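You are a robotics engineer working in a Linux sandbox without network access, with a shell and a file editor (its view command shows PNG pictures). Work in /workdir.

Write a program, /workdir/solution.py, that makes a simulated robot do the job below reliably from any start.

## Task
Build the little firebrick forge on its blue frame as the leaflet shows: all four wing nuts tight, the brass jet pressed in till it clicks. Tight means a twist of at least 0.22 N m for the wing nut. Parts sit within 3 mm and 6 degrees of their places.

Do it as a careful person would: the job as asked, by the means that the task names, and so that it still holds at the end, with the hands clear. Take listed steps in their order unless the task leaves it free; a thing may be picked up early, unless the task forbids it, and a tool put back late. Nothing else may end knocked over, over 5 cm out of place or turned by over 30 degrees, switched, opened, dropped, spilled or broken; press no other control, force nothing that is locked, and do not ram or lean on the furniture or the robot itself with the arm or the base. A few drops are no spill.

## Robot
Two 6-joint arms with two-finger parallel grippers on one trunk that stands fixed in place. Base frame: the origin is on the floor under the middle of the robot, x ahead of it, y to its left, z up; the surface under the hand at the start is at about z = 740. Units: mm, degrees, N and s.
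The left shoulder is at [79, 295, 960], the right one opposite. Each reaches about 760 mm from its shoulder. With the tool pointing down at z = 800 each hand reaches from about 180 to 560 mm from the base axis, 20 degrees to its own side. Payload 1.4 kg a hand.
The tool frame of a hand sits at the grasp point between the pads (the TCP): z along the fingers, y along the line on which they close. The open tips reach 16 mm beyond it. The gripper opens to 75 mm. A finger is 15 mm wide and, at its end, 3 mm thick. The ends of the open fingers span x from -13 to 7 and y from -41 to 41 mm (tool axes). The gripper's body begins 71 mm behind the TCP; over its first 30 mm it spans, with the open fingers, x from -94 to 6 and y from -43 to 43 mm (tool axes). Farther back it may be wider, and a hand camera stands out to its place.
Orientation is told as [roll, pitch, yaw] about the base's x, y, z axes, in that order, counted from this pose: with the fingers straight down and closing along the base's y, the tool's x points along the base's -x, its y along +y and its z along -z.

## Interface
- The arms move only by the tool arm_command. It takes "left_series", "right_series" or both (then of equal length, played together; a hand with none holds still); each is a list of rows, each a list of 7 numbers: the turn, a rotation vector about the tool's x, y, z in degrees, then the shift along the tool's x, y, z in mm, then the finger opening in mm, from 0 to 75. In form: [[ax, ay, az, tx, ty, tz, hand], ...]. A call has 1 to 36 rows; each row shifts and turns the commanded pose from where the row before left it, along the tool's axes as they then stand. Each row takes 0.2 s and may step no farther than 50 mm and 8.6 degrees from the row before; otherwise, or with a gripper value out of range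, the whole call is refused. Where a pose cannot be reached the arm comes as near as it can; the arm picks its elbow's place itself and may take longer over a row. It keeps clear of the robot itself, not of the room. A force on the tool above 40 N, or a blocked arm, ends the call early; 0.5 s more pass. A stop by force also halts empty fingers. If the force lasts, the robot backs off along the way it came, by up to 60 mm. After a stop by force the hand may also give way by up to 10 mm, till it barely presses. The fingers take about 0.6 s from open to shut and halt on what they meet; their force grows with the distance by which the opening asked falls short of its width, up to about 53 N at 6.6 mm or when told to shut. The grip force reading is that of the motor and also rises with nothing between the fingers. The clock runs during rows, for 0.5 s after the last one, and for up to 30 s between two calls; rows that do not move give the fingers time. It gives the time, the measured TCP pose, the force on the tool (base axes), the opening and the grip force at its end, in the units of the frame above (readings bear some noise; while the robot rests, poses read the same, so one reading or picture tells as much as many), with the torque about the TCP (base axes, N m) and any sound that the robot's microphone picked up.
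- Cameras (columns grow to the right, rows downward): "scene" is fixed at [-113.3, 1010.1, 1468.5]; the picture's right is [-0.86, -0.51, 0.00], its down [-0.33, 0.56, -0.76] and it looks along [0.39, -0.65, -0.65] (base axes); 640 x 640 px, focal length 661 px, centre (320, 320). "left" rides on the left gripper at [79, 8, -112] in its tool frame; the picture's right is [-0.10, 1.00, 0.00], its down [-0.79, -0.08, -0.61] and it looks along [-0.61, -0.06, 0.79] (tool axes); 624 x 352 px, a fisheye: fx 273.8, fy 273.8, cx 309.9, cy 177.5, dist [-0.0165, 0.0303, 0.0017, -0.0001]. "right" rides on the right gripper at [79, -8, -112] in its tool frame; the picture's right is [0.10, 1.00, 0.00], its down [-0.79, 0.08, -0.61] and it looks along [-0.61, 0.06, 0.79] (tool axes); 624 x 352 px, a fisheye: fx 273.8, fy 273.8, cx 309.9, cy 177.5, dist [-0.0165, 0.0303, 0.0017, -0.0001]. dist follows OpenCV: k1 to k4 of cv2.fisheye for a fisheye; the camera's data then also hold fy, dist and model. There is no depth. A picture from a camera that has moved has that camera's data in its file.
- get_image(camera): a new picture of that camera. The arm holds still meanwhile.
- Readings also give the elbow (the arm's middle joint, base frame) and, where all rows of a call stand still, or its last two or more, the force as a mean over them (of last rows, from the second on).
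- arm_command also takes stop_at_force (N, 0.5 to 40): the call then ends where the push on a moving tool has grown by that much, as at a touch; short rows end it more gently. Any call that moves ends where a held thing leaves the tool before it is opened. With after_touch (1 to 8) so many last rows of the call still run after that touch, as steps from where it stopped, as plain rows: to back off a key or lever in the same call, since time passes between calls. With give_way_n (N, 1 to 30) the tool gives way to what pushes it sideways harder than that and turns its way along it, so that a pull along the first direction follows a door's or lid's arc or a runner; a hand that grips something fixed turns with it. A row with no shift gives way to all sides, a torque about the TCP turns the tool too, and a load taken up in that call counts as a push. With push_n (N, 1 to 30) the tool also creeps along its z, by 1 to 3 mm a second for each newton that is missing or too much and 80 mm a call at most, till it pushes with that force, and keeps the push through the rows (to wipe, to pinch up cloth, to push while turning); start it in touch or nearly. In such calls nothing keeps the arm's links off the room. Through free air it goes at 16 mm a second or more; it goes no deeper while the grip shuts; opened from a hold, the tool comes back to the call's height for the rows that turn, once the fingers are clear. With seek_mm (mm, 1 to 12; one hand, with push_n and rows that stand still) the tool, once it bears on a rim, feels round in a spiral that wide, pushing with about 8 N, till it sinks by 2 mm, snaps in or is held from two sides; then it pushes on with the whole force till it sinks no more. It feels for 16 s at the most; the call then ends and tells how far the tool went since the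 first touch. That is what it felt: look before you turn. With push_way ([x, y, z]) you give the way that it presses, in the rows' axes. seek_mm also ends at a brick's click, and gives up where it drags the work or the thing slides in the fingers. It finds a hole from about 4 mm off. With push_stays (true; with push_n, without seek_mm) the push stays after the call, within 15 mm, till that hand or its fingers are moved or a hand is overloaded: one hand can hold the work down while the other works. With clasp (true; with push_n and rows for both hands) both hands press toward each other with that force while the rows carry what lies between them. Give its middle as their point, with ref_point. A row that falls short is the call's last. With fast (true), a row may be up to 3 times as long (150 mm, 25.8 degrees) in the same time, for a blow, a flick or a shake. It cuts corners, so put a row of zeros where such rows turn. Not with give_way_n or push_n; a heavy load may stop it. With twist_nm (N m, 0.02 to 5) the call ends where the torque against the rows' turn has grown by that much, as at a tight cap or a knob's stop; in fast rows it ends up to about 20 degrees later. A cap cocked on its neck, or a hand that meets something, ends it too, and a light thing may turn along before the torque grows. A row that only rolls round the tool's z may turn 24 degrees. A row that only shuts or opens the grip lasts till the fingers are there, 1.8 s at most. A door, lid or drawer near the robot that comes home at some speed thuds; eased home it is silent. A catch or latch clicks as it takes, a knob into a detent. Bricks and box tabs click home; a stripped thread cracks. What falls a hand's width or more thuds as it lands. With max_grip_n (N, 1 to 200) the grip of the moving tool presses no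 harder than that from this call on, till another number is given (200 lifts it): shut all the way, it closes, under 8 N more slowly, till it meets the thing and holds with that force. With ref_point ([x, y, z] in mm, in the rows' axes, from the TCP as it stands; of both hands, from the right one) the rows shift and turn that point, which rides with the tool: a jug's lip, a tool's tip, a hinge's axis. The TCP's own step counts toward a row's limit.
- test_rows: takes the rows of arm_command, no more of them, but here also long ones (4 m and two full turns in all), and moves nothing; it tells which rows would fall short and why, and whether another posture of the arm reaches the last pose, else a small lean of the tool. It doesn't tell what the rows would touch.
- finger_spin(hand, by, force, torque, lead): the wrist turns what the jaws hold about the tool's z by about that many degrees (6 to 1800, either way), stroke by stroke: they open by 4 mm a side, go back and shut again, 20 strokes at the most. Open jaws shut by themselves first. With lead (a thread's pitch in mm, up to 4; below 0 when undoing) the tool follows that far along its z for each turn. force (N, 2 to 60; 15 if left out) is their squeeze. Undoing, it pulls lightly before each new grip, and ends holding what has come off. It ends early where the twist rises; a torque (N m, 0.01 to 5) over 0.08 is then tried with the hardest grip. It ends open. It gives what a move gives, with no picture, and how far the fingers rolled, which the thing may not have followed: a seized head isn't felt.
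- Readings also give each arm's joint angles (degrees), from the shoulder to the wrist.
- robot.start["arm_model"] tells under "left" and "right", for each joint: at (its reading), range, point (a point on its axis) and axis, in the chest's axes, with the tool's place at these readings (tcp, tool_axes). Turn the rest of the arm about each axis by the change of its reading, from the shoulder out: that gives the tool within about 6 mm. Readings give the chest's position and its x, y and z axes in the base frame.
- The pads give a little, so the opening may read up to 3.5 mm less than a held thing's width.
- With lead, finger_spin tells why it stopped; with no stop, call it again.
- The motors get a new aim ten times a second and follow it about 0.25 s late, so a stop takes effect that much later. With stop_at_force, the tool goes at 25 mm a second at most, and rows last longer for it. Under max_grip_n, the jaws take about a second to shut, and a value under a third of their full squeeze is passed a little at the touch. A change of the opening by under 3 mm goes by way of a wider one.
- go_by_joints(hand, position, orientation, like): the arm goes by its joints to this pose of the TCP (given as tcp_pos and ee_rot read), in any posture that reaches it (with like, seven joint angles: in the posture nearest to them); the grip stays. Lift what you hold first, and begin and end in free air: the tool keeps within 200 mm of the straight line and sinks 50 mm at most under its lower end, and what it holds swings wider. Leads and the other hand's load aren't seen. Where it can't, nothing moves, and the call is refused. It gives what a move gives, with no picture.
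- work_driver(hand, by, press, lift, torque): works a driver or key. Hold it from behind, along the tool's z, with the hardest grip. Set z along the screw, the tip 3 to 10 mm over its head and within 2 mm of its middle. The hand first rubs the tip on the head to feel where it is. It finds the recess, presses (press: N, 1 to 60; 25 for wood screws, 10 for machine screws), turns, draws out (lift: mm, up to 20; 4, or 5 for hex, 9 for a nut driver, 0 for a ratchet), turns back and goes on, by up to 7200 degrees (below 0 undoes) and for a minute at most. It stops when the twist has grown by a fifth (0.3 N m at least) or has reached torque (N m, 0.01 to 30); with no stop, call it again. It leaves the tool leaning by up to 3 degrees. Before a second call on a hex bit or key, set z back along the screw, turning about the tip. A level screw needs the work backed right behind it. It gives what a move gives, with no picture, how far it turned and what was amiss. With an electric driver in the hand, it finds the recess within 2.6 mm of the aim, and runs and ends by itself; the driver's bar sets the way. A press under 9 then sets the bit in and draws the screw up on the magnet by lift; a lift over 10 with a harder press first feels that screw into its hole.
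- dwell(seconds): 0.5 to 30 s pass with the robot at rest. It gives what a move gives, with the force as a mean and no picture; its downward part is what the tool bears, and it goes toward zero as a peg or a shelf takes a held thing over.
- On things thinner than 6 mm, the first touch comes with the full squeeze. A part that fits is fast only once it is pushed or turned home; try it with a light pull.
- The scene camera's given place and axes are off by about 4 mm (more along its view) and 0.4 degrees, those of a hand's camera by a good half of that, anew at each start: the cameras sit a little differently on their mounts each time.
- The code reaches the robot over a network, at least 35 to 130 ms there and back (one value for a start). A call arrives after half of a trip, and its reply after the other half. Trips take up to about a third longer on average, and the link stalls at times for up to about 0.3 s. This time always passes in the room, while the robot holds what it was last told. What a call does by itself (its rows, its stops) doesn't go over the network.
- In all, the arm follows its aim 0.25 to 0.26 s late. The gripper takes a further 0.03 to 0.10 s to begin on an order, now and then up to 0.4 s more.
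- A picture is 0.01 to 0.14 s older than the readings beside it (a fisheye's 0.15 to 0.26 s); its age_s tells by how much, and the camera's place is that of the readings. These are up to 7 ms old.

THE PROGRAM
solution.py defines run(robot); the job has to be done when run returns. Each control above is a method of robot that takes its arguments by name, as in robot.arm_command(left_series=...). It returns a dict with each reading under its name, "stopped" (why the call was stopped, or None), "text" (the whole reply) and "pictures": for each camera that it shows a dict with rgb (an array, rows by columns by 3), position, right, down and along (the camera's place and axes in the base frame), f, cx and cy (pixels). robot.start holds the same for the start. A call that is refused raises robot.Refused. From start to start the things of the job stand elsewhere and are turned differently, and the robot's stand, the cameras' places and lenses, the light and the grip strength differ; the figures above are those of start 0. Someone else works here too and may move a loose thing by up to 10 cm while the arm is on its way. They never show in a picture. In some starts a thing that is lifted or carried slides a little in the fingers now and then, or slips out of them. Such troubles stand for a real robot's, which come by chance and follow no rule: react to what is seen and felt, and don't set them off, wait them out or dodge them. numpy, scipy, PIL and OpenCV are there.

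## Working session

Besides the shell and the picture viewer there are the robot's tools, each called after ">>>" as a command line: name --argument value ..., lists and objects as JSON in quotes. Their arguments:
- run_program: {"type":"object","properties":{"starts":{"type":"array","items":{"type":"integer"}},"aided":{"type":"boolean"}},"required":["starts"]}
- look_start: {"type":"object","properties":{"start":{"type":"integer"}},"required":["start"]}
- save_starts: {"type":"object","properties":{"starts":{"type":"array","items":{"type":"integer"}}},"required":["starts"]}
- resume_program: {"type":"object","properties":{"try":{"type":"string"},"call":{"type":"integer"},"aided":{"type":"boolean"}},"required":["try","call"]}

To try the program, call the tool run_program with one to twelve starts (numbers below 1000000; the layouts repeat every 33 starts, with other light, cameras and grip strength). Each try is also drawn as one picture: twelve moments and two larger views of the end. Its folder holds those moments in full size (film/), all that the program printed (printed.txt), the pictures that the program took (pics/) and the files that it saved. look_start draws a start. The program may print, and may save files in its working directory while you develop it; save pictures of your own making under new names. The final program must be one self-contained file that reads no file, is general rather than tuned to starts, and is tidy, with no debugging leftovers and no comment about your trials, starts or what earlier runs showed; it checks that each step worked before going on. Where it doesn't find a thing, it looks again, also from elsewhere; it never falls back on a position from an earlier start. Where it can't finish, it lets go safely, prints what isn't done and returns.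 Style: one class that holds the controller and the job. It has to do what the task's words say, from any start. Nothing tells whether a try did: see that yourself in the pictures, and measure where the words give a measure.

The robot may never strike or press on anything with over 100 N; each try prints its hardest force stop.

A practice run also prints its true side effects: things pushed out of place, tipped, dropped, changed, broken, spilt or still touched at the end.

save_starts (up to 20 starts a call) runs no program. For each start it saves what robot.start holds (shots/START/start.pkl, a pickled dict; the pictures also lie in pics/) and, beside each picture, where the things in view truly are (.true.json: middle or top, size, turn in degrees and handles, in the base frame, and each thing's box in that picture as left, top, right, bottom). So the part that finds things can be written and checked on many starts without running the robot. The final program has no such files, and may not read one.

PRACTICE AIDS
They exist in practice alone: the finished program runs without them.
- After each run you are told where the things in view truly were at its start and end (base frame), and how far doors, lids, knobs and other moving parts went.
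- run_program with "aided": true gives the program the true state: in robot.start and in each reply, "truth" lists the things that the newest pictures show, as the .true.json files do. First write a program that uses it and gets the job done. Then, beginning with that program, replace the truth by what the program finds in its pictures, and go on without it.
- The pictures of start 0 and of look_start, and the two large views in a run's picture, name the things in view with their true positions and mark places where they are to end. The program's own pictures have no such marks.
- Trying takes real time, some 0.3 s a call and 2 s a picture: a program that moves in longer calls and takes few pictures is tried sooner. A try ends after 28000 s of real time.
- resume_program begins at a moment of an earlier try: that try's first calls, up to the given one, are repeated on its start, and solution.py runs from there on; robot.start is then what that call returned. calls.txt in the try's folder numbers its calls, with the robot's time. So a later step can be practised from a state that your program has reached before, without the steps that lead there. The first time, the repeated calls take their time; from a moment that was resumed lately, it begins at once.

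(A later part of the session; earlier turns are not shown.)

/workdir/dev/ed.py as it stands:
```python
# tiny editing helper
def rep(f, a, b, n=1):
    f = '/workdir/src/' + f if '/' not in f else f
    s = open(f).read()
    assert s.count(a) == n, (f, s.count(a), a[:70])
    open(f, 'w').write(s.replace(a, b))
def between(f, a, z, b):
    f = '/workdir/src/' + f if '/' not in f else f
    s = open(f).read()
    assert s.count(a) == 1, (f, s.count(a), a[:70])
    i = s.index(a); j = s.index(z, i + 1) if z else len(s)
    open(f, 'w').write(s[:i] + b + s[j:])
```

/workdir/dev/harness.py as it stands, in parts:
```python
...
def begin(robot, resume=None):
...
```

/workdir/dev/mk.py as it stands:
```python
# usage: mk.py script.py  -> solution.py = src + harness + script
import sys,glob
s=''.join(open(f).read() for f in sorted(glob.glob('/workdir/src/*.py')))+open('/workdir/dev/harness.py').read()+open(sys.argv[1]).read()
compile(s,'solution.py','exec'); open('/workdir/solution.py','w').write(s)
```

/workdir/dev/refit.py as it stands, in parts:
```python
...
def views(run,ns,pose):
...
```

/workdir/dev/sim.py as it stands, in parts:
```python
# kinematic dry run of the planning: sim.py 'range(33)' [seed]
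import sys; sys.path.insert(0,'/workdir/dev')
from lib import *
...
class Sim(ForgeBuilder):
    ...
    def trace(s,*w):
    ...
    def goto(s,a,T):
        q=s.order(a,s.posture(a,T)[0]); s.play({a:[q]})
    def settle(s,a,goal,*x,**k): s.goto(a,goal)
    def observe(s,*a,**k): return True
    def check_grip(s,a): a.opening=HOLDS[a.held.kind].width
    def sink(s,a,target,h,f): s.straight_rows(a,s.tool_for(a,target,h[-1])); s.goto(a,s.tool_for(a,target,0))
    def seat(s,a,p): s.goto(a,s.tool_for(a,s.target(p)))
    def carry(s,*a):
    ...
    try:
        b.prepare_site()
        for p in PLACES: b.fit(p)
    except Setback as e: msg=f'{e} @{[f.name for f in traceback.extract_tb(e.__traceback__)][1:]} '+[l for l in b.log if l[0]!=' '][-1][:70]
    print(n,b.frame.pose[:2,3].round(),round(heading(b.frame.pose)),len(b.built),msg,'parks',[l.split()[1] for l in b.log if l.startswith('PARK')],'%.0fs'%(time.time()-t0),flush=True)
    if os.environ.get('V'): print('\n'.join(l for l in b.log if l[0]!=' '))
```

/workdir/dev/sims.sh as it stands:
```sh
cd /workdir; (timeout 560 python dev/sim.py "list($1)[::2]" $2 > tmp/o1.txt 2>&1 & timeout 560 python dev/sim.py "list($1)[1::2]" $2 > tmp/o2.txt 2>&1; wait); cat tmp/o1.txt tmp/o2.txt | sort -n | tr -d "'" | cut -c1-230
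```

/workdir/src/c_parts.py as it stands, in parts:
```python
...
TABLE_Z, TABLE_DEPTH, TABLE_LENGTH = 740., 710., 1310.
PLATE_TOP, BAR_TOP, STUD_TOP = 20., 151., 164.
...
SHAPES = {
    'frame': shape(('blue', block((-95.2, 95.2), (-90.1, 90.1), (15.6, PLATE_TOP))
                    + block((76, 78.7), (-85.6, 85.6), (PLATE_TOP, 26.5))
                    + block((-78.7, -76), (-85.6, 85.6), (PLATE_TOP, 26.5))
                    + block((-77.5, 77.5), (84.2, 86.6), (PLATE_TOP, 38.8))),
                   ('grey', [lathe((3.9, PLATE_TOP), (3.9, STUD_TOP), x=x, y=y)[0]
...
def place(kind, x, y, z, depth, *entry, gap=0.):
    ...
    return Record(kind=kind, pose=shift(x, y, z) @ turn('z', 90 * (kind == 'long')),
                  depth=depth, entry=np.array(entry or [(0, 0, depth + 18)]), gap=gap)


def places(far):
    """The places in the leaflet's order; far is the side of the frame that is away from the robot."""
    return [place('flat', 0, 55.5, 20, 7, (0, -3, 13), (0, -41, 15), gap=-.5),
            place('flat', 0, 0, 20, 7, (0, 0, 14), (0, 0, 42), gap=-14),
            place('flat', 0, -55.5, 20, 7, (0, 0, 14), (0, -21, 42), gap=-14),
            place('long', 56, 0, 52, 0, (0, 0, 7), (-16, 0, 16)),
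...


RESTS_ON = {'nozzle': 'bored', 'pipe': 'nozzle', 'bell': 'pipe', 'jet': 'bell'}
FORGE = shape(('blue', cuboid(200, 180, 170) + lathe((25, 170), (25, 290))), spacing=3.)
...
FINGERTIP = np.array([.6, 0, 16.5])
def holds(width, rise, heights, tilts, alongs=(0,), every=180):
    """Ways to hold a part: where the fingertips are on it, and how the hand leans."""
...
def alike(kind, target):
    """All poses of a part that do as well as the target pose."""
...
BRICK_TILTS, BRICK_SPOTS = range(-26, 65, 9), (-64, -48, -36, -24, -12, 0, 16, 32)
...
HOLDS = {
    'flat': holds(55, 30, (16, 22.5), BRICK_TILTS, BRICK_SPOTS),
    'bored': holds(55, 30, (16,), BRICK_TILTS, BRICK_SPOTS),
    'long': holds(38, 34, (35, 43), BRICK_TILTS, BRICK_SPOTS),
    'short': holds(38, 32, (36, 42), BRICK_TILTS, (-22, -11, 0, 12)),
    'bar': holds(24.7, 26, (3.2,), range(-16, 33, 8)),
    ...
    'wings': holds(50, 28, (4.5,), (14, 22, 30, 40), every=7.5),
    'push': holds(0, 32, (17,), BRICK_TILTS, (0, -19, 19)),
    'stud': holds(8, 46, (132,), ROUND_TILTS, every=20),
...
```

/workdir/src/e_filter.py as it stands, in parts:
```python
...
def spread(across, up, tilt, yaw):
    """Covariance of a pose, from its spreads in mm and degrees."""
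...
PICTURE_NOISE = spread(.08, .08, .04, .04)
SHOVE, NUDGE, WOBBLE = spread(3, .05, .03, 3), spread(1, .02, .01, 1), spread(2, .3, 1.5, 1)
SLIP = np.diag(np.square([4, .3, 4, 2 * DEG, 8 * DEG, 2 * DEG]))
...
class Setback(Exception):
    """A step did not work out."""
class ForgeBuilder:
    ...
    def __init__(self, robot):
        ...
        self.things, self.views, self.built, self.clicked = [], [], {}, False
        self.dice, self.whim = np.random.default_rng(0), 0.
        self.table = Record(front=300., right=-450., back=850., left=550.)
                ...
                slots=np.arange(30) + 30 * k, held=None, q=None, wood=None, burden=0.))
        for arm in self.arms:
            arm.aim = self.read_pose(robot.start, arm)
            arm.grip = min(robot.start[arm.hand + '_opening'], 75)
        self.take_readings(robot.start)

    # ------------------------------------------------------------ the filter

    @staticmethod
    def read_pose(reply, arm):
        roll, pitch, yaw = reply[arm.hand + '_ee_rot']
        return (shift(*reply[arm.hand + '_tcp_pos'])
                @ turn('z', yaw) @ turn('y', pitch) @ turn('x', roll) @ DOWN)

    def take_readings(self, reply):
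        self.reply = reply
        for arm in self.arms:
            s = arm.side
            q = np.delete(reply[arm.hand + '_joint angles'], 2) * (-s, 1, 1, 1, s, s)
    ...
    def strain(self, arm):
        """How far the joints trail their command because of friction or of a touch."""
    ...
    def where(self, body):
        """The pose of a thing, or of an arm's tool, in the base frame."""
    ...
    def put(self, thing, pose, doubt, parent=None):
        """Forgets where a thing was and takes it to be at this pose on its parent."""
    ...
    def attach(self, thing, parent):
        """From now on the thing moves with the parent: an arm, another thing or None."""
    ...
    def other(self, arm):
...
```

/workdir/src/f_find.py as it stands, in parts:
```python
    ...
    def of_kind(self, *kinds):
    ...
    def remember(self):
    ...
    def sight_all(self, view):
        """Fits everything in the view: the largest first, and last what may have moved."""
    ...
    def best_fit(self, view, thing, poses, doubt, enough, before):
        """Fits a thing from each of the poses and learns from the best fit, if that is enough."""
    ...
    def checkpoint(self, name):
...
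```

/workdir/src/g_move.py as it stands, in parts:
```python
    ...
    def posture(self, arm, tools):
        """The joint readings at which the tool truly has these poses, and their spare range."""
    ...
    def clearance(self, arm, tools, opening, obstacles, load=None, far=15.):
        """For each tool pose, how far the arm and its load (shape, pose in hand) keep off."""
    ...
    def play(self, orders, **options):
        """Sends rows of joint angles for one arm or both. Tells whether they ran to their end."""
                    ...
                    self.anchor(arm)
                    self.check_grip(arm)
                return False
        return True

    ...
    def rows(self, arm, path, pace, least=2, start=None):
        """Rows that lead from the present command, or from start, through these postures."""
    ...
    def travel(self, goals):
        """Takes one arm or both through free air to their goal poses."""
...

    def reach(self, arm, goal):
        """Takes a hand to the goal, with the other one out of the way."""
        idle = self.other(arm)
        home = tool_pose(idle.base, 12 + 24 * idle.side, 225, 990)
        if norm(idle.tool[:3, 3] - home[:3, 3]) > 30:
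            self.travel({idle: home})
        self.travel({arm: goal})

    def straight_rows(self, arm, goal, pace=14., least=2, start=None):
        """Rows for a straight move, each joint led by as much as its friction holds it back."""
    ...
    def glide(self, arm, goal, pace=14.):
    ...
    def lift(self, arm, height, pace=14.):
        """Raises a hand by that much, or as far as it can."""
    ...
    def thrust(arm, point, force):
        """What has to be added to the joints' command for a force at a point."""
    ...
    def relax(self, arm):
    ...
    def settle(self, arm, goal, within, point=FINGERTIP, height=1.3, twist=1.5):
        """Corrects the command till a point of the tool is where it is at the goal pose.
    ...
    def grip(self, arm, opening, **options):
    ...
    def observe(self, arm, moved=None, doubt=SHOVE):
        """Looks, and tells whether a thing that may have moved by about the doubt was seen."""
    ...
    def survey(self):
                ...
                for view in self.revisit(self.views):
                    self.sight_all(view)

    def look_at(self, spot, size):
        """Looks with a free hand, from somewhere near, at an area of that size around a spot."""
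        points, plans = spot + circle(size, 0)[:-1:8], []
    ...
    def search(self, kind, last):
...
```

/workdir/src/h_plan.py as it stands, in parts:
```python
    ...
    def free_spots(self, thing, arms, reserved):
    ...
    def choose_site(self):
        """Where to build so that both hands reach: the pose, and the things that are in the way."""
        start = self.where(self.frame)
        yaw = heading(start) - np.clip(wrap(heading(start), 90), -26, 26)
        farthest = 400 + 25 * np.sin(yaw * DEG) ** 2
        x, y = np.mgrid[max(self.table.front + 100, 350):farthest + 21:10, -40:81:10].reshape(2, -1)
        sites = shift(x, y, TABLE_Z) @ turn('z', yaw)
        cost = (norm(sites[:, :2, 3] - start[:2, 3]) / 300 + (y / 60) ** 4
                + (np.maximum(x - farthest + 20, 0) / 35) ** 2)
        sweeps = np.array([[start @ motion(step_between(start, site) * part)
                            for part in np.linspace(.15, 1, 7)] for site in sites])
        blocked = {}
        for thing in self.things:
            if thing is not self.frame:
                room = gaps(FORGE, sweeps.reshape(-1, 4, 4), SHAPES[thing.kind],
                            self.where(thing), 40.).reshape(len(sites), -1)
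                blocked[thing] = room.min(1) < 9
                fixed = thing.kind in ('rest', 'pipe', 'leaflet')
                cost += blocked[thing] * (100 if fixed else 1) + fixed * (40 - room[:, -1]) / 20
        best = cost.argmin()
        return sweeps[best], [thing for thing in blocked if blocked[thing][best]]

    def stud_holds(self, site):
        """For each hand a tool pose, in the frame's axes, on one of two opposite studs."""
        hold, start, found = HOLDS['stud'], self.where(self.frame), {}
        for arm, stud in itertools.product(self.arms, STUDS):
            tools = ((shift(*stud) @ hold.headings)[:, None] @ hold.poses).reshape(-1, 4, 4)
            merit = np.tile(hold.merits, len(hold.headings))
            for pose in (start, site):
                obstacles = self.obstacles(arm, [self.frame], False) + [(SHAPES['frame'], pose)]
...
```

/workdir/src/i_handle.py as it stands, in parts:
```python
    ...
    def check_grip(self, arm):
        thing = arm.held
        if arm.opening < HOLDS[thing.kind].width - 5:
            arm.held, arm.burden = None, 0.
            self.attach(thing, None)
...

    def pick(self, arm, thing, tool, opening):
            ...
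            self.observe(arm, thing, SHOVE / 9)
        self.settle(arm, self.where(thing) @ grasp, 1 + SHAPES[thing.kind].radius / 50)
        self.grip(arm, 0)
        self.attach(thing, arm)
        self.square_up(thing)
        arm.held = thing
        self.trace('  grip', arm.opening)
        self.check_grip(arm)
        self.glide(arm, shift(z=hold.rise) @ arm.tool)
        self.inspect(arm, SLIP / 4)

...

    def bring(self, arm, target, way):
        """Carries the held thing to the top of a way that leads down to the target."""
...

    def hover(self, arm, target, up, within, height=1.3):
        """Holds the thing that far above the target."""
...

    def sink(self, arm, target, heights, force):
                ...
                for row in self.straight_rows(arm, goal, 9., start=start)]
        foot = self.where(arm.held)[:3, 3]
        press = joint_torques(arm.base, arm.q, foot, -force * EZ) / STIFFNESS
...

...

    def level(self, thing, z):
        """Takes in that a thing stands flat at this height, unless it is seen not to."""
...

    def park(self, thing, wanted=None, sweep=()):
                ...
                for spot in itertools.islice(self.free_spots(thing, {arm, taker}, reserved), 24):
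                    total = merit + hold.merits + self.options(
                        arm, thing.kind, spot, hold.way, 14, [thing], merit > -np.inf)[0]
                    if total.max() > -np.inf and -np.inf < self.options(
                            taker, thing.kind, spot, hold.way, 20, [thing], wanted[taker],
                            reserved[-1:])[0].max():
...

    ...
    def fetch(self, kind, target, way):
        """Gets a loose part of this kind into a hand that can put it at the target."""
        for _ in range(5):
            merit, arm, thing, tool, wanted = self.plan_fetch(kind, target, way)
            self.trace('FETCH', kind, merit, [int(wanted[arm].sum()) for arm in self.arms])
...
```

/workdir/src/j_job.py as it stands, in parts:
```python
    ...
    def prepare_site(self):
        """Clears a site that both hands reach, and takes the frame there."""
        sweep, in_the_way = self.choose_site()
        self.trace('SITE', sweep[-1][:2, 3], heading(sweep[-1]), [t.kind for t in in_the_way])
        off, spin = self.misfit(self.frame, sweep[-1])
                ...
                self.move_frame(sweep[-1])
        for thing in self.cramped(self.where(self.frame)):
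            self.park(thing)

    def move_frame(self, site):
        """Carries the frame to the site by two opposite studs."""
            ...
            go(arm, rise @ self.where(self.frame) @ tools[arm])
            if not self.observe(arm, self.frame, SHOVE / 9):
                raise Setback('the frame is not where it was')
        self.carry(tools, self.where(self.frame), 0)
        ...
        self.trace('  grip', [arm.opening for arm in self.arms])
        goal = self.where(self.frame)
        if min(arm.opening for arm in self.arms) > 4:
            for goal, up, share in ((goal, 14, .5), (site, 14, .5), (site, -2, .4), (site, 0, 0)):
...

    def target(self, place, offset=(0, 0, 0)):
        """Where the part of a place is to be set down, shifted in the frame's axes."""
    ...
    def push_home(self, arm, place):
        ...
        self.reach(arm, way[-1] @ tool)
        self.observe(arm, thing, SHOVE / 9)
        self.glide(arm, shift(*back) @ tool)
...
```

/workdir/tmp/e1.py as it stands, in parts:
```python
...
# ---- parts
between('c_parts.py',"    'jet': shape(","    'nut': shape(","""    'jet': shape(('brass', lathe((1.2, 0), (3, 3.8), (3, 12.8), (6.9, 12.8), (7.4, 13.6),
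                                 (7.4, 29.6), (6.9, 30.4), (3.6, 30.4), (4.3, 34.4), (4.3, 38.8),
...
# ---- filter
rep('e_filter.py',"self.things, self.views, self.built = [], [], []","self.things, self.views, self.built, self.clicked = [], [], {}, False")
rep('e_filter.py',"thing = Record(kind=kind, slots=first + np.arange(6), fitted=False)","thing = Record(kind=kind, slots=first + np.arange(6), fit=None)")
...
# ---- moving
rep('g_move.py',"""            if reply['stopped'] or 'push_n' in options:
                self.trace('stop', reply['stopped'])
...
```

```bash
cd /workdir && cat > tmp/e2.py <<'E'
import sys; sys.path.insert(0,'/workdir/dev')
from ed import *
f='i_handle.py'
rep('c_parts.py',"holds(0, 32, (17,), BRICK_TILTS, (0, -19, 19))","holds(0, 34, (20,), BRICK_TILTS, (6, -22, 32))")
rep('c_parts.py',"entry=np.array(entry or [(0, 0, depth + 18)]), gap=gap)","entry=np.array(entry or [(0, 0, depth + 18)]), gap=gap, done=False)")
rep(f,"        if arm.opening < HOLDS[thing.kind].width - 5:\n            arm.held, arm.burden = None, 0.","        if thing and arm.opening < HOLDS[thing.kind].width - 5:\n            arm.held = None")
rep(f,"""        self.settle(arm, self.where(thing) @ grasp, 1 + SHAPES[thing.kind].radius / 50)
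        self.grip(arm, 0)
        self.attach(thing, arm)
""","""        if self.settle(arm, self.where(thing) @ grasp, 1 + SHAPES[thing.kind].radius / 50) > 7:
            raise Setback(f'the hand does not get down to the {thing.kind}')
        self.grip(arm, 0, max_grip_n=200)
        self.trace('  grip', arm.opening)
        if arm.opening > hold.width + 4:
            thing.doubt += SHOVE
            raise Setback(f'the fingers have caught the {thing.kind} badly')
        self.attach(thing, arm)
""")
rep(f,"""        self.trace('  grip', arm.opening)
        self.check_grip(arm)
        self.glide(arm, shift(z=hold.rise) @ arm.tool)
""","""        self.check_grip(arm)
        self.lift(arm, hold.rise)
""")
rep(f,"self.observe(arm, thing, SHOVE / 9)","self.observe(arm, thing, NUDGE)")
between(f,"    def bring(","    def hover(",'''    def landing(self, arm, target, way):
        """The best tool pose to put the held thing at the target by this way, or None."""
        kind = arm.held.kind
        tools = alike(kind, target) @ inverse(arm.held.pose)
        merit = self.merits(arm, tools, way, HOLDS[kind].width + 4,
                            self.obstacles(arm, partner=False), -1.5, -1)
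        return tools[merit.argmax()] if merit.max() > -np.inf else None

    def bring(self, arm, target, way):
        """Carries the held thing to the top of a way that leads down to the target."""
        tool = self.landing(arm, target, way)
        if tool is None:
            raise Setback(f'the {arm.held.kind} sits badly in the hand')
        self.trace('BRING', target[:3, 3], self.posture(arm, tool)[0])
        self.reach(arm, way[-1] @ tool)
        self.inspect(arm, SLIP / 4)

''')
between(f,"        foot = self.where(arm.held)[:3, 3]","    def level(",'''        press = self.thrust(arm, self.where(arm.held)[:3, 3], -force * EZ)
        self.play({arm: [*rows, rows[-1] + press / 2, rows[-1] + press]})
        self.inspect(arm)

    def release(self, arm, parent=None):
        """Lets the held thing go where it stands and draws the hand up."""
        thing, hold, obstacles = arm.held, HOLDS[arm.held.kind], self.obstacles(arm)
        self.relax(arm)
        room = {slack: self.clearance(arm, hold.way @ arm.tool, arm.opening + slack, obstacles,
                                      far=4.).min() for slack in (4.5, 8, 12, 16)}
        self.attach(thing, parent)
        arm.held = None
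        self.grip(arm, arm.opening + max(slack for slack in room if room[slack] > room[4.5] - .5))
        self.lift(arm, hold.rise, 10.)
        thing.doubt = spread(1.5, 1, 1.5, 1.5)
        self.trace('  released', arm.opening)

    def set_down(self, arm, spot):
        thing = arm.held
        self.bring(arm, spot, course(25 * EZ))
        self.hover(arm, spot, 4, 3, 2.5)
        self.sink(arm, spot, [-1.5], 1.5)
        self.release(arm)
        self.observe(arm)
        self.level(thing, TABLE_Z)

    def put_aside(self, arm):
        for spot in self.free_spots(arm.held, [arm], [(FORGE, self.where(self.frame))]):
            if self.landing(arm, spot, course(25 * EZ)) is not None:
                return self.set_down(arm, spot)
        raise Setback(f'no room to put the {arm.held.kind} down')

''')
rep(f,"arm, thing.kind, spot, hold.way, 14, [thing], merit > -np.inf)[0]","arm, thing.kind, poses, hold.way, 14, [thing], merit > -np.inf)[0]")
rep(f,"taker, thing.kind, spot, hold.way, 20","taker, thing.kind, poses, hold.way, 20")
rep(f,"                    total = merit + hold.merits + self.options(","                    poses = alike(thing.kind, spot)\n                    total = merit + hold.merits + self.options(")
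rep(f,"""        for arm in self.arms:
            there = self.options(arm, kind, target, way, 4, but)[0] + hold.merits
            wanted[arm] = there > -np.inf
            for thing in self.loose(kind):
""","""        astray = [part for part in self.loose(kind) if norm((self.where(part) - target)[:3, 3]) < 40]
        for arm in self.arms:
            there = hold.merits + self.options(arm, kind, alike(kind, target), way, 4,
                                               [*but, *astray])[0]
            wanted[arm] = there > -np.inf
            for thing in astray or self.loose(kind):
""")
rep(f,"""        for _ in range(5):
            merit, arm, thing, tool, wanted""","""        for arm in self.arms:
            if arm.held and arm.held.kind == kind:
                return arm
        self.empty_hands()
        for _ in range(5):
            merit, arm, thing, tool, wanted""")
rep(f,"""    def level(self""","""    def empty_hands(self):
        for arm in self.arms:
            if arm.held:
                self.put_aside(arm)

    def level(self""")
f='j_job.py'
rep(f,"""        sweep, in_the_way = self.choose_site()
""","""        self.empty_hands()
        sweep, in_the_way = self.choose_site()
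""")
rep(f,"""        for thing in self.cramped(self.where(self.frame)):
            self.park(thing)
""","""        for thing in self.cramped(self.where(self.frame)):
            self.park(thing)
        self.places = places(1 if self.where(self.frame)[0, 1] > 0 else -1)
""")
rep(f,"SHOVE / 9):\n                raise Setback('the frame is not where it was')","NUDGE):\n                self.frame.misses += 2\n                raise Setback('the frame is not where it was')")
between(f,"        goal = self.where(self.frame)\n","    def target(",'''        start = self.where(self.frame)
        for goal, up, share in ((start, 14, .5), (site, 14, .5), (site, -2, .4), (site, 0, 0)):
            if min(arm.opening for arm in self.arms) < 4:
                break
            self.carry(tools, shift(z=up) @ goal, share)
        holder = max(self.arms, key=lambda arm: arm.opening)
        end = holder.tool @ inverse(tools[holder])
        self.put(self.frame, shift(*end[:2, 3], TABLE_Z) @ turn('z', heading(end)), 3 * SHOVE)
        for arm in self.arms:
            arm.grip, arm.burden = 36, 0.
        self.play({arm: [arm.q] * 3 for arm in self.arms})
        self.play({arm: self.straight_rows(arm, rise @ arm.tool) for arm in self.arms})
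        if not all([self.observe(arm, self.frame, NUDGE) for arm in self.arms]):
            self.frame.misses += 2
        self.trace('  frame off', *self.misfit(self.frame, site))
        if self.frame.misses > 1 or norm(self.misfit(self.frame, site)[0]) > 20:
            raise Setback('the frame did not get to its place')

    def carry(self, tools, pose, share):
        """Moves both hands to their holds on the frame at this pose, bearing a share of it."""
        count = max(len(line(arm.tool, pose @ tools[arm], 12.)) for arm in self.arms) + 3
        for arm in self.arms:
            arm.burden = share * SHAPES['frame'].weight
        self.play({arm: self.straight_rows(arm, pose @ tools[arm], 30., count) for arm in self.arms})
        self.trace('  carry', *[(arm.tool - pose @ tools[arm])[:3, 3] for arm in self.arms], [arm.opening for arm in self.arms])

''')
between(f,"    def target(",None,'''    def support(self, kind):
        """The thing that a part of this kind is built onto."""
        return self.of_kind(RESTS_ON.get(kind, 'frame'))[0]

    def target(self, place, offset=(0, 0, 0)):
        """Where the part of a place is to be set down, shifted in the frame's axes."""
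        pose = self.where(self.frame) @ shift(*offset) @ shift(y=place.gap) @ place.pose
        if place.kind in RESTS_ON:
            below = self.support(place.kind)
            pose[:3, 3] = apply(self.where(below), SHAPES[below.kind].high * EZ) - place.depth * EZ
        return pose

    def stray(self, part):
        """How far a built part is off its place, in the frame's axes."""
        return (inverse(self.where(self.frame)) @ self.where(part) - self.built[part].pose)[:3, 3]

    def layer(self, place):
        return [part for part in self.built if self.built[part].pose[2, 3] == place.pose[2, 3]]

    def jog(self, kind):
        """Allows for the loose parts under a burner part having been jogged."""
        while kind in RESTS_ON:
            below, kind = self.support(kind), RESTS_ON[kind]
            below.doubt = NUDGE.copy() if kind == 'bored' else WOBBLE.copy()

    def peck(self, arm, place, aim, heights, force):
        """Lowers the held part at an aim in the frame's axes, and tells how far off it ends."""
        self.jog(place.kind)
        self.sink(arm, self.where(self.frame) @ aim, heights, force)
        off, spin = self.misfit(arm.held, self.target(place))
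        self.trace('  peck', heights[-1], (inverse(place.pose) @ aim)[:2, 3], '->', off, spin, self.strain(arm), 'ray', unit((self.where(arm.held) - self.views[-1].camera)[:3, 3]) @ self.target(place)[:3, :3])
        return off, spin

    def seat(self, arm, place):
        """Lowers the held part onto its place, aiming anew for as long as it lands beside it."""
        middle = inverse(self.where(self.frame)) @ self.target(place)
        trim, yaw, half = np.zeros(2), 0., SHAPES[place.kind].high[0]
        slack = np.array([1.2 + bool(place.depth), 2.5 if abs(place.gap) > 5 else 1.2])
        if place.kind not in BRICKS:
            slack[:] = 4.5
        for attempt in range(36):
            probe = bool(place.depth) * .3 * attempt ** .5 * turn('z', 137.5 * attempt)[:2, 0]
            aim = middle @ shift(*(trim + probe)) @ turn('z', yaw)
            off, spin = self.peck(arm, place, aim, [place.depth + 6, place.depth - 3], 1.5)
            trim = np.clip(trim - .6 * (off[:2] - probe), -6, 6)
            yaw = np.clip(yaw - .6 * spin[2], -2, 2)
            if 1.5 < off[2] < place.depth - 2 and norm(off[:2]) < 4.5:
                off, spin = self.peck(arm, place, aim, [-2], 3)
            if (off[2] + half * abs(spin[1]) * DEG < min(.6 * place.depth or 4.5, 4.5)
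                    and all(np.abs(off[:2]) < slack + attempt / 12)
                    and abs(spin[2]) * DEG * half < slack[0] + attempt / 12):
                return
        raise Setback(f'the {place.kind} does not go into its place')

    def click_in(self, arm, place):
        """Presses the jet in till it snaps, gripping it higher in case the fingers are in the way."""
        jet = arm.held
        for force in (5, 7, 10, 13):
            if force > 5 and not self.clicked:
                self.relax(arm)
                self.attach(jet, self.support('jet'))
                self.grip(arm, 28)
                self.glide(arm, shift(z=3) @ arm.tool)
                self.grip(arm, 0)
                self.attach(jet, arm)
            if not self.clicked:
                self.peck(arm, place, inverse(self.where(self.frame)) @ self.target(place), [-1], force)
        if not self.clicked:
            raise Setback('the jet does not click')

    def fit(self, place):
        """Fetches the part for a place and puts it there."""
        way = course(*place.entry @ self.where(self.frame)[:3, :3].T)
        arm = self.fetch(place.kind, self.target(place), way)
        part, self.clicked = arm.held, False
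        self.jog(place.kind)
        self.bring(arm, self.target(place), way)
        self.checkpoint('held ' + place.kind)
        for corner in place.entry[::-1] if len(place.entry) > 1 else ():
            self.hover(arm, self.target(place, corner), 0, 2.5, 4)
        self.seat(arm, place)
        if place.kind == 'jet':
            self.click_in(arm, place)
        self.release(arm, self.support(place.kind))
        self.jog(place.kind)
        for brick in self.layer(place) if place.kind in BRICKS else ():
            brick.doubt += NUDGE
        self.observe(arm)
        off, spin = self.misfit(part, self.target(place))
        self.trace('PUT', place.kind, off, spin, part.fit and part.fit.met)
        if abs(off[2]) > 4.5 or norm(spin[:2]) > 8:
            raise Setback(f'the {place.kind} did not stay in its place')
        self.level(part, self.target(place)[2, 3])
        self.built[part] = place

    def push(self, brick, axis):
        """Pushes a brick home along an axis of the frame with the back of a finger, if it can."""
        hold, half = HOLDS['push'], SHAPES[brick.kind].high[axis]
        sign, length = -np.sign(self.stray(brick)[axis]), abs(self.stray(brick)[axis])
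        inward = sign * self.where(self.frame)[:3, axis]
        row = sorted(self.layer(self.built[brick]), key=lambda other: sign * other.pose[1, 3])
        row = row[row.index(brick):] if axis else [brick]
        way = course(-(length + 7) * inward, -(length + 7) * inward + hold.rise * EZ)
        end = (shift(*(length - half - 5) * inward) @ self.where(brick)
               @ turn('z', 90 - 90 * axis) @ hold.headings)
        plans = []
        for arm in self.arms:
            merit, tools = self.options(arm, 'push', end, way, 0, row)
            merit += 2 * hold.merits - norm((arm.tool - end[0])[:3, 3]) / 100
            plans.append((merit.max(), arm, tools[merit.argmax()]))
        merit, arm, tool = max(plans, key=lambda plan: plan[0])
        self.trace('PUSH', brick.kind, axis, sign * length, arm.hand, merit, 'tilt %.0f' % (180 - lean(tool)), self.posture(arm, tool)[0])
        if merit == -np.inf:
            return False
        start, arm.grip, arm.opening = shift(*-(length + 7) * inward) @ tool, 0, 0
        self.reach(arm, way[-1] @ tool)
        self.observe(arm)
        self.glide(arm, start)
        self.settle(arm, start, 2, height=1.5, twist=1)
        self.shove(arm, row, axis, sign, shift(*5 * inward) @ start)
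        self.glide(arm, shift(*-7 * inward) @ arm.tool, 6.)
        self.lift(arm, hold.rise)
        self.observe(arm, brick, NUDGE)
        self.trace('  row', *[self.stray(brick)[:2] for brick in row])
        return True

    def shove(self, arm, row, axis, sign, goal):
        """Edges the finger on, in steps that shrink as the row's first brick nears its place."""
        axes, half = self.where(self.frame)[:3, :3], SHAPES[row[0].kind].high[axis]
        inward, height, force = sign * axes[:, axis], goal[2, 3], 0.
        here, there = self.posture(arm, np.array([goal, shift(*10 * inward) @ goal]))[0]
        lead = .9 * np.clip(there - here, -FRICTION, FRICTION)
        for _ in range(18):
            order = (self.order(arm, self.posture(arm, goal)[0]) + lead
                     + self.thrust(arm, goal[:3, 3], force * inward))
            self.play({arm: np.linspace(arm.q + arm.lag, order, 4)[1:]})
            front = sign * apply(inverse(self.where(self.frame)), arm.tool[:3, 3])[axis] + 4.3
            for brick in row:
                driven = front + half - sign * brick.pose[axis, 3]
                brick.pose = shift(*sign * max(driven, 0) * np.eye(3)[axis]) @ brick.pose
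                brick.doubt += NUDGE * (driven > -4)
                front = sign * brick.pose[axis, 3] + half - .5
            self.observe(arm)
            miss = -self.stray(row[0])
            self.trace('  pushed', (arm.tool - goal)[:3, 3] @ axes, '%.1f' % (arm.tool[2, 3] - height), *[self.stray(brick)[:2] for brick in row], wrap(heading(row[0].pose), 180))
            if sign * miss[axis] < .6 or norm((goal - arm.tool)[:3, 3]) > 20:
                return
            step = np.r_[np.clip(.4 * miss[:2], -.8, .8), .5 * (height - arm.tool[2, 3])]
            step[axis] = sign * np.clip(.6 * sign * miss[axis] - 1.5 * (not force), .8 * force, 4.5)
            goal, force = shift(*axes @ step) @ goal, 1.

    def tidy(self, place):
        """Pushes the bricks of a layer home, and takes up again those that are still far off."""
        axes = {'flat': (1,) if place.depth else (0, 1), 'bored': (0, 1)}.get(place.kind, ())
        for limit in np.arange(1.4, 2.3, .15):
            faults = sorted(((abs(self.stray(brick)[axis]), brick, axis) for axis in axes
                             for brick in self.layer(place)), key=lambda fault: -fault[0])
            if not any(self.push(brick, axis) for size, brick, axis in faults if size > limit):
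                break
        for brick in self.layer(place):
            if norm(self.stray(brick)[:2]) > min(2 + self.whim / 5, 2.7) and any(
                    self.pickups(arm, brick)[0].max() > -np.inf for arm in self.arms):
                self.built.pop(brick).done = False
                raise Setback(f'a {brick.kind} brick has to be set again')

    def wing_stroke(self, nut):
        """The hand that turns a nut best, and its poses through a stroke, in the frame's axes."""
        hold, plans = HOLDS['wings'], []
        tools = (shift(*self.built[nut].pose[:2, 3], BAR_TOP) @ hold.headings)[:, None] @ hold.poses
        poses = self.where(self.frame) @ tools.reshape(-1, 4, 4)
        for arm in self.arms:
            low, high = (self.merits(arm, poses, way, hold.width, self.obstacles(arm, [nut], False),
                                     leeway=3).reshape(len(tools), -1)
                         for way in (course(4 * EZ), hold.way))
            for count in (21, 17, 13):
                spans = (np.arange(len(tools))[:, None] - np.arange(count)) % len(tools)
                merit = low[spans].min(1) + .1 * high[spans[:, count // 2]] + hold.merits + count
                first, tilt = np.unravel_index(merit.argmax(), merit.shape)
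                plans.append((merit.max(), arm, tools[spans[first], tilt]))
        merit, arm, stroke = max(plans, key=lambda plan: plan[0])
        self.trace('TURN', arm.hand, merit, len(stroke), 'tilt %.0f' % (180 - lean(stroke[0])), *self.posture(arm, self.where(self.frame) @ stroke[[0, -1]])[0])
        if merit == -np.inf:
            raise Setback('no room to turn the nut')
        return arm, stroke

    def swing(self, arm, poses, force=0., **options):
        """Turns the hand through poses in the frame's axes, pressing down with that force."""
        poses = self.where(self.frame) @ np.concatenate([poses[:1], poses])
        path = self.posture(arm, poses)[0]
        tip = apply(poses[0], FINGERTIP)
        orders = [self.order(arm, q) + joint_torques(arm.base, q, tip, -force * EZ) / STIFFNESS
                  for q in path] + .8 * np.clip(3 * np.gradient(path, axis=0), -FRICTION, FRICTION)
        return self.play({arm: eased(orders, 50, swing=24 if 'fast' in options else 8.2)}, **options)

    def twist(self, arm):
        """The tightening torque about the upright, told by how far the last joint gives."""
        return self.strain(arm)[5] * STIFFNESS[5] / arm.tool[2, 2]

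    def screw_down(self, nut):
        """Runs a wing nut down its stud, stroke by stroke, and tightens it."""
        hold, (arm, stroke) = HOLDS['wings'], self.wing_stroke(nut)
        middle = at = len(stroke) // 2
        arm.grip = arm.opening = hold.width
        self.reach(arm, shift(z=hold.rise) @ self.where(self.frame) @ stroke[at])
        self.observe(arm)
        self.glide(arm, self.where(self.frame) @ stroke[at])
        for count in range(26):
            self.swing(arm, stroke[at::-1], fast=True)
            self.anchor(arm)
            self.grip(arm, 0, max_grip_n=20)
            self.swing(arm, stroke, 3 + self.whim, twist_nm=.3)
            at = int(np.argmax((self.where(self.frame) @ stroke)[:, :3, 1] @ arm.tool[:3, 1]))
            self.trace('  stroke', count, at, arm.opening, self.strain(arm), self.twist(arm), apply(inverse(self.where(self.frame) @ stroke[at]) @ arm.tool, FINGERTIP) - FINGERTIP)
            while at + 1 < len(stroke) and self.twist(arm) < TIGHT:
                self.swing(arm, stroke[at:at + 2], 1, max_grip_n=200)
                at += 1
                self.trace('  tighten', at, arm.opening, self.strain(arm), self.twist(arm), self.reply[arm.hand + '_torque'][2])
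            twist, gripped = self.twist(arm), arm.opening > 10
            if twist > TIGHT / 2:
                self.relax(arm)
            self.grip(arm, hold.width, max_grip_n=200)
            if twist >= TIGHT or not gripped:
                break
        self.sight_nut(arm, nut)
        self.swing(arm, stroke[np.linspace(at, middle, abs(at - middle) + 1).round().astype(int)])
        self.lift(arm, hold.rise)
        if not gripped:
            self.built.pop(nut)
            nut.misses = 9
        if twist < TIGHT or not gripped or nut.pose[2, 3] > BAR_TOP + 3.5:
            raise Setback('the nut is not tight')

    def sight_nut(self, arm, nut):
        """Sees how far down its stud a nut has got, and how its wings stand."""
        self.things.remove(nut)
        self.observe(arm)
        self.things.append(nut)
        poses = (shift(*self.built[nut].pose[:2, 3], BAR_TOP + np.array([[0], [3], [6]]))
                 @ turn('z', np.arange(0, 180, 22.5))).reshape(-1, 4, 4)
        self.put(nut, poses[0], PICTURE_NOISE, self.frame)
        fit = self.best_fit(self.views[-1], nut, poses, spread(.4, 1, .5, 10), .55, self.remember())
        self.trace('  nut', nut.pose[:3, 3], fit and fit.met)

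    def build(self, place):
        if place not in self.built.values():
            self.fit(place)
        part = next(part for part in self.built if self.built[part] is place)
        if place.kind in BRICKS:
            self.tidy(place)
        if place.kind == 'nut':
            self.checkpoint('screw')
            self.screw_down(part)
        place.done = True
        self.trace('DONE', place.kind, self.stray(part))

    def find_lost(self):
        """Looks after the things that were missed in the pictures, and searches for those gone."""
        for thing in list(self.things):
            if thing.misses > 1 and thing not in self.built and thing.kind != 'leaflet':
                form = SHAPES[thing.kind]
                self.last_seen = apply(self.where(thing), form.centre)
                self.trace('LOST', thing.kind, thing.misses, self.last_seen)
                if thing.misses < 9:
                    thing.doubt += SHOVE
                    self.look_at(self.last_seen + form.high[2] / 2 * EZ, form.radius / 2)
                if thing.misses < 9 and thing.fit and thing.fit.good or thing is self.frame and self.built:
                    thing.misses = 0
                else:
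                    self.things.remove(thing)
        for kind in SHAPES:
            if kind != 'rest':
                self.search(kind, self.last_seen)
        self.frame = self.of_kind('frame')[0]

    def back_off(self):
        """Takes both hands into free air after a setback."""
        for arm in self.arms:
            arm.burden, arm.aim = 0., forward(arm.base, arm.q)
            self.anchor(arm)
            if not arm.held:
                self.grip(arm, arm.opening + 10 * (arm.grip < arm.opening - 3), max_grip_n=200)
            load = arm.held and (SHAPES[arm.held.kind], arm.held.pose)
            if self.clearance(arm, arm.tool[None], arm.opening, self.obstacles(arm), load)[0] < 12:
                self.lift(arm, 35)
            try:
                self.check_grip(arm)
            except Setback:
                pass
            self.observe(arm, arm.held, SLIP)

    def next_step(self):
        """The name of the first step that is still to do, and the step; or None."""
        if not self.surveyed:
            return 'finding the parts', self.survey
        if not self.places:
            return 'setting the frame up', self.prepare_site
        for number, place in enumerate(self.places, 1):
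            if not place.done:
                return f'part {number}, {place.kind}', lambda: self.build(place)
        if not self.reviewed:
            return 'the last check', self.review
        return None

    def review(self):
        """Looks the forge over, and pushes the loose brick under the burner home if need be."""
        bored = self.support('nozzle')
        for side in (1, -1):
            self.jog('jet')
            self.look_at(apply(self.where(bored), np.array([50. * side, 0, 34])), 20)
        for limit in (1.4, 1.8, 2.2):
            if abs(self.stray(bored)[0]) > limit:
                self.push(bored, 0)
        self.reviewed = True

    def work(self):
        """Does one step after another, each up to eight times."""
        setbacks = {}
        while self.next_step():
            name, step = self.next_step()
            self.checkpoint(name)
            self.whim = setbacks.get(name, 0)
            try:
                if self.whim and self.whim % 2 == 0:
                    self.empty_hands()
                if self.surveyed:
                    self.find_lost()
                step()
            except (Setback, self.robot.Refused) as trouble:
                print(f'{name}: {trouble}')
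                self.trace('SETBACK', name, trouble)
                setbacks[name] = self.whim + 1
                self.back_off()
                if setbacks[name] == 8:
                    return

    def finish(self):
        """Puts down what is held, takes the hands clear and tells what is not done."""
        for arm in self.arms:
            try:
                self.empty_hands()
                self.travel({arm: self.home(arm)})
            except (Setback, self.robot.Refused) as trouble:
                print(f'clearing the {arm.hand} hand: {trouble}')
        for part in self.built:
            self.trace('END', part.kind, self.stray(part), lean(self.where(part)), part.misses)
            if norm(self.stray(part)[:2]) > 3:
                print(f'Not done: a {part.kind} sits {norm(self.stray(part)[:2]):.1f} mm off its place.')
        print(f'Not done: {self.next_step()[0]}, and all after it.' if self.next_step()
              else 'All parts are in.')
''')
rep('c_parts.py',"RESTS_ON = {","BRICKS = ('flat', 'bored', 'long', 'short')\nTIGHT = .7      # N m, with a good margin for the joints' friction\nRESTS_ON = {")
rep('e_filter.py',"        self.dice, self.whim =","        self.surveyed, self.places, self.reviewed = False, [], False\n        self.last_seen = np.array([400., -200., TABLE_Z])\n        self.dice, self.whim =")
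rep('e_filter.py',"spread(2, .3, 1.5, 1)","spread(.6, .1, 1, 1)")
rep('g_move.py',"""                    self.sight_all(view)

    def look_at""","""                    self.sight_all(view)
        self.surveyed = True

    def look_at""")
rep('g_move.py',"""    def reach(self, arm, goal):
        \"\"\"Takes a hand to the goal, with the other one out of the way.\"\"\"
        idle = self.other(arm)
        home = tool_pose(idle.base, 12 + 24 * idle.side, 225, 990)
        if norm(idle.tool[:3, 3] - home[:3, 3]) > 30:
            self.travel({idle: home})
""","""    @staticmethod
    def home(arm):
        return tool_pose(arm.base, 12 + 24 * arm.side, 225, 990)

    def reach(self, arm, goal):
        \"\"\"Takes a hand to the goal, with the other one out of the way.\"\"\"
        idle = self.other(arm)
        if norm((idle.tool - self.home(idle))[:3, 3]) > 30:
            self.travel({idle: self.home(idle)})
""")
E
python tmp/e2.py && cat > dev/x_full.py <<'E'
def run(robot):
    b=begin(robot)
    try:
        b.work(); b.checkpoint('end'); b.finish()
    except Exception as e:
        traceback.print_exc(file=b.robot.log); b.robot.log.flush(); print('CRASH',repr(e))
E
python - <<'E'
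import sys; sys.path.insert(0,'/workdir/dev')
from ed import *
f='/workdir/dev/sim.py'
rep(f,"    def settle(s,a,goal,*x,**k): s.goto(a,goal)\n","""    def settle(s,a,goal,*x,**k): s.goto(a,goal); return 0
    def anchor(s,a): pass
    def sight_nut(s,a,nut): nut.pose=shift(*nut.pose[:2,3],151)
    def twist(s,a): a.opening=14; return 1
    def click_in(s,a,p): pass
    def shove(s,a,row,axis,sign,goal): row[0].pose=s.built[row[0]].pose.copy(); s.goto(a,goal)
""")
rep(f,"""        b.prepare_site()
        for p in PLACES: b.fit(p)
""","""        b.prepare_site(); b.views=[Record(lens=make_lens(b.robot.start['pictures']['left']))]
        for p in b.places: b.build(p)
        b.review()
        bored=b.support('nozzle')
        for d in (3,-3):
            bored.pose=shift(d)@bored.pose
            if not b.push(bored,0): msg+=' nopush'
        for a in b.arms: b.travel({a:b.home(a)})
""")
rep(f,"'%.0fs'%(time.time()-t0)","'turn',[l.split()[3]+'/'+l.split()[5] for l in b.log if l.startswith('TURN')],'push',[l.split()[7] if 'inf' not in l else 'X' for l in b.log if l.startswith('PUSH')],'%.0fs'%(time.time()-t0)")
E
sh dev/sims.sh 'range(6)'
```

```text
0 [423.  28.] -90 19 ok parks [long, nut, nut, long, nut, short] turn [21/30, 21/22, 21/14, 21/14] push [1, 28, 10, 10, 10, 10] 43s
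1 [423. -13.] -90 19 ok parks [flat, bar, bar, flat, short] turn [21/14, 17/22, 21/14, 21/14] push [1, 28, 28, 19, 10, 10, 10] 43s
2 [433.  37.] -90 19 ok parks [long, long, nut] turn [21/40, 21/30, 21/14, 21/14] push [1, 28, 37, 19, 10, 19, X, 19, 10, 10] 36s
3 [353.  18.] -90 19 ok parks [long, bar, long] turn [21/14, 21/14, 21/14, 21/14] push [1, X, 28, X, 10, 10, 10, 10, 10] 38s
4 [414.  -2.] 0 19 ok parks [bar, bar] turn [17/30, 21/14, 21/30, 21/14] push [1, 28, 37, 10, 10, 37, 10] 32s
5 [442.  28.] 90 1 a flat brick has to be set again @[build, tidy] PUSH flat 1 14.2 left -inf tilt 26 [-19.35  49.16  89.22  32.5  -26.05 parks [long, short, bell] turn [] push [X] 11s
```

```bash
cd /workdir && python - <<'E'
import sys; sys.path.insert(0,'/workdir/dev')
from ed import *
rep('c_parts.py',"(0, -3, 13), (0, -41, 15), gap=-.5),","(0, -4, 13), (0, -42, 15)),")
rep('c_parts.py',"place('flat', 0, 55.5, 20, 7,","place('flat', 0, 55, 20, 7,")
rep('c_parts.py',"(0, 0, 14), (0, 0, 42), gap=-14),","(0, -3, 14), (0, -3, 42), gap=-11),")
rep('c_parts.py',"(0, 0, 14), (0, -21, 42), gap=-14),","(0, -3, 14), (0, -13, 42), gap=-11),")
f='j_job.py'
rep(f,"""        pose = self.where(self.frame) @ shift(*offset) @ shift(y=place.gap) @ place.pose
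""","""        beside = [self.stray(brick)[1] for brick in self.layer(place)[-1:] if place.gap]
        pose = self.where(self.frame) @ shift(*offset) @ shift(y=place.gap + sum(beside)) @ place.pose
""")
rep(f,"""        if place.kind in BRICKS:
            self.tidy(place)""","""        if place.kind in BRICKS and place not in self.places[:2]:
            self.tidy(place)""")
rep(f,"""            for brick in row:
                driven =""","""            moving = 0
            for brick in row:
                driven =""")
rep(f,"""                brick.doubt += NUDGE * (driven > -4)
""","""                brick.doubt += NUDGE * (driven > -4)
                moving += driven > -2 and sign * self.stray(brick)[axis] < -3
""")
rep(f,"@ goal, 1.\n","@ goal, max(moving, force, 1)\n")
rep(f,"- 1.5 * (not force), .8 * force, 4.5)","- 1.5 * (not force), .8 * bool(force), 4.5)")
f='/workdir/dev/sim.py'
rep(f,"row[0].pose=s.built[row[0]].pose.copy(); s.goto(a,goal)","[setattr(r,'pose',s.built[r].pose.copy()) for r in row]; s.goto(a,goal)")
rep(f,"    def seat(s,a,p): s.goto(a,s.tool_for(a,s.target(p)))","""    def relax(s,a): pass
    def seat(s,a,p): s.goto(a,s.tool_for(a,s.target(p))); a.held.pose=inverse(a.tool)@s.aligned(a.held,s.target(p))""")
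E
python dev/mk.py dev/x_full.py; sh dev/sims.sh 'range(5,33)' | sed 's/parks \[[^]]*\]//'
```

```text
5 [442.  28.] 90 19 ok  turn [21/14, 21/14, 21/22, 17/30] push [37, 10, 10, 10, 10] 36s
6 [414.  -3.] -90 19 ok  turn [21/22, 21/22, 21/14, 21/14] push [28, 10, 10, 10, 10] 36s
7 [435.  27.] -90 19 ok  turn [17/30, 21/22, 21/14, 21/14] push [28, 10, 10, 10, 10] 38s
8 [413.  27.] -90 19 ok  turn [21/22, 21/14, 21/14, 21/14] push [28, 10, 10, 10, 10] 36s
9 [422.  -3.] -90 19 ok  turn [21/30, 21/22, 21/14, 21/14] push [28, 10, 10, 10, 10] 35s
10 [406.  27.] -90 19 ok  turn [21/22, 21/14, 21/14, 21/14] push [28, 10, 10, 10, 10] 36s
11 [389.   6.] -180 19 ok  turn [21/14, 21/30, 21/14, 21/30] push [28, 10, 10, 10, 28] 30s
12 [423.   7.] -90 19 ok  turn [21/30, 21/22, 21/14, 21/14] push [28, 10, 10, 10, 10] 26s
13 [412.  27.] -90 19 ok  turn [21/30, 21/14, 21/14, 21/14] push [28, 10, 10, 10, 10] 30s
14 [420.  20.] -90 19 ok  turn [21/30, 17/30, 21/14, 21/14] push [28, 19, 10, 10, 10] 31s
15 [413.  28.] -90 19 ok  turn [21/22, 21/14, 21/14, 21/14] push [28, 10, 10, 10, 10] 34s
16 [384.  38.] -180 19 ok  turn [21/14, 21/22, 21/14, 21/22] push [28, 10, 10, 10, 19] 39s
17 [383.  57.] 180 19 ok  turn [21/14, 17/30, 21/14, 21/22] push [28, 19, 19, 10, 28] 30s
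18 [434.  -9.] -93 19 ok  turn [21/22, 21/40, 21/14, 21/14] push [28, 19, 10, 10, 10] 27s
19 [412.  46.] 89 19 ok  turn [21/14, 21/14, 21/14, 17/22] push [28, 10, 10, 10, 10] 24s
20 [385. -13.] 172 19 ok  turn [21/14, 21/30, 21/14, 17/22] push [28, 19, 28, 10, 37] 32s
21 [408.  27.] -90 19 ok  turn [21/22, 21/14, 21/14, 21/14] push [28, 10, 10, 10, 10] 35s
22 [382.  27.] 0 19 ok  turn [21/22, 21/14, 21/22, 21/14] push [28, 19, 19, 19, 10] 33s
23 [413. -13.] 90 19 ok  turn [21/14, 21/14, 17/30, 21/14] push [28, 19, 10, 10, 10] 29s
24 [432.   6.] -90 19 ok  turn [21/40, 21/22, 21/14, 21/14] push [28, 10, 10, 10, 10] 27s
25 [414.  27.] -90 19 ok  turn [21/30, 21/22, 21/14, 21/14] push [28, 10, 10, 10, 10] 44s
26 [442.  19.] -90 19 ok  turn [17/30, 21/22, 21/14, 21/14] push [28, 10, 10, 10, 10] 38s
27 [476. 149.] -91 0 no free way @[prepare_site, park, pick, reach, travel] PICK long right [467.73 -50.12 792.33] tilt 10 [ 0.    0.   35.97] [ 3  turn [] push [] 2s
28 [374. -13.] -91 10 no way to bring a bar to its place @[build, fit, fetch] FETCH bar -inf [5, 5]  turn [] push [28, 10, 10] 29s
29 [413. -13.] -90 19 ok  turn [21/22, 21/22, 21/14, 21/14] push [28, 10, 10, 10, 10] 44s
30 [423.  68.] -90 19 ok  turn [17/30, 21/14, 21/14, 21/14] push [28, 10, 10, 10, 10] 45s
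31 [404.  47.] -90 10 no way to bring a bar to its place @[build, fit, fetch] FETCH bar -inf [5, 4]  turn [] push [28, 10, 10] 37s
32 [413.  28.] -90 19 ok  turn [21/30, 21/14, 21/14, 21/14] push [28, 10, 10, 10, 10] 37s
```

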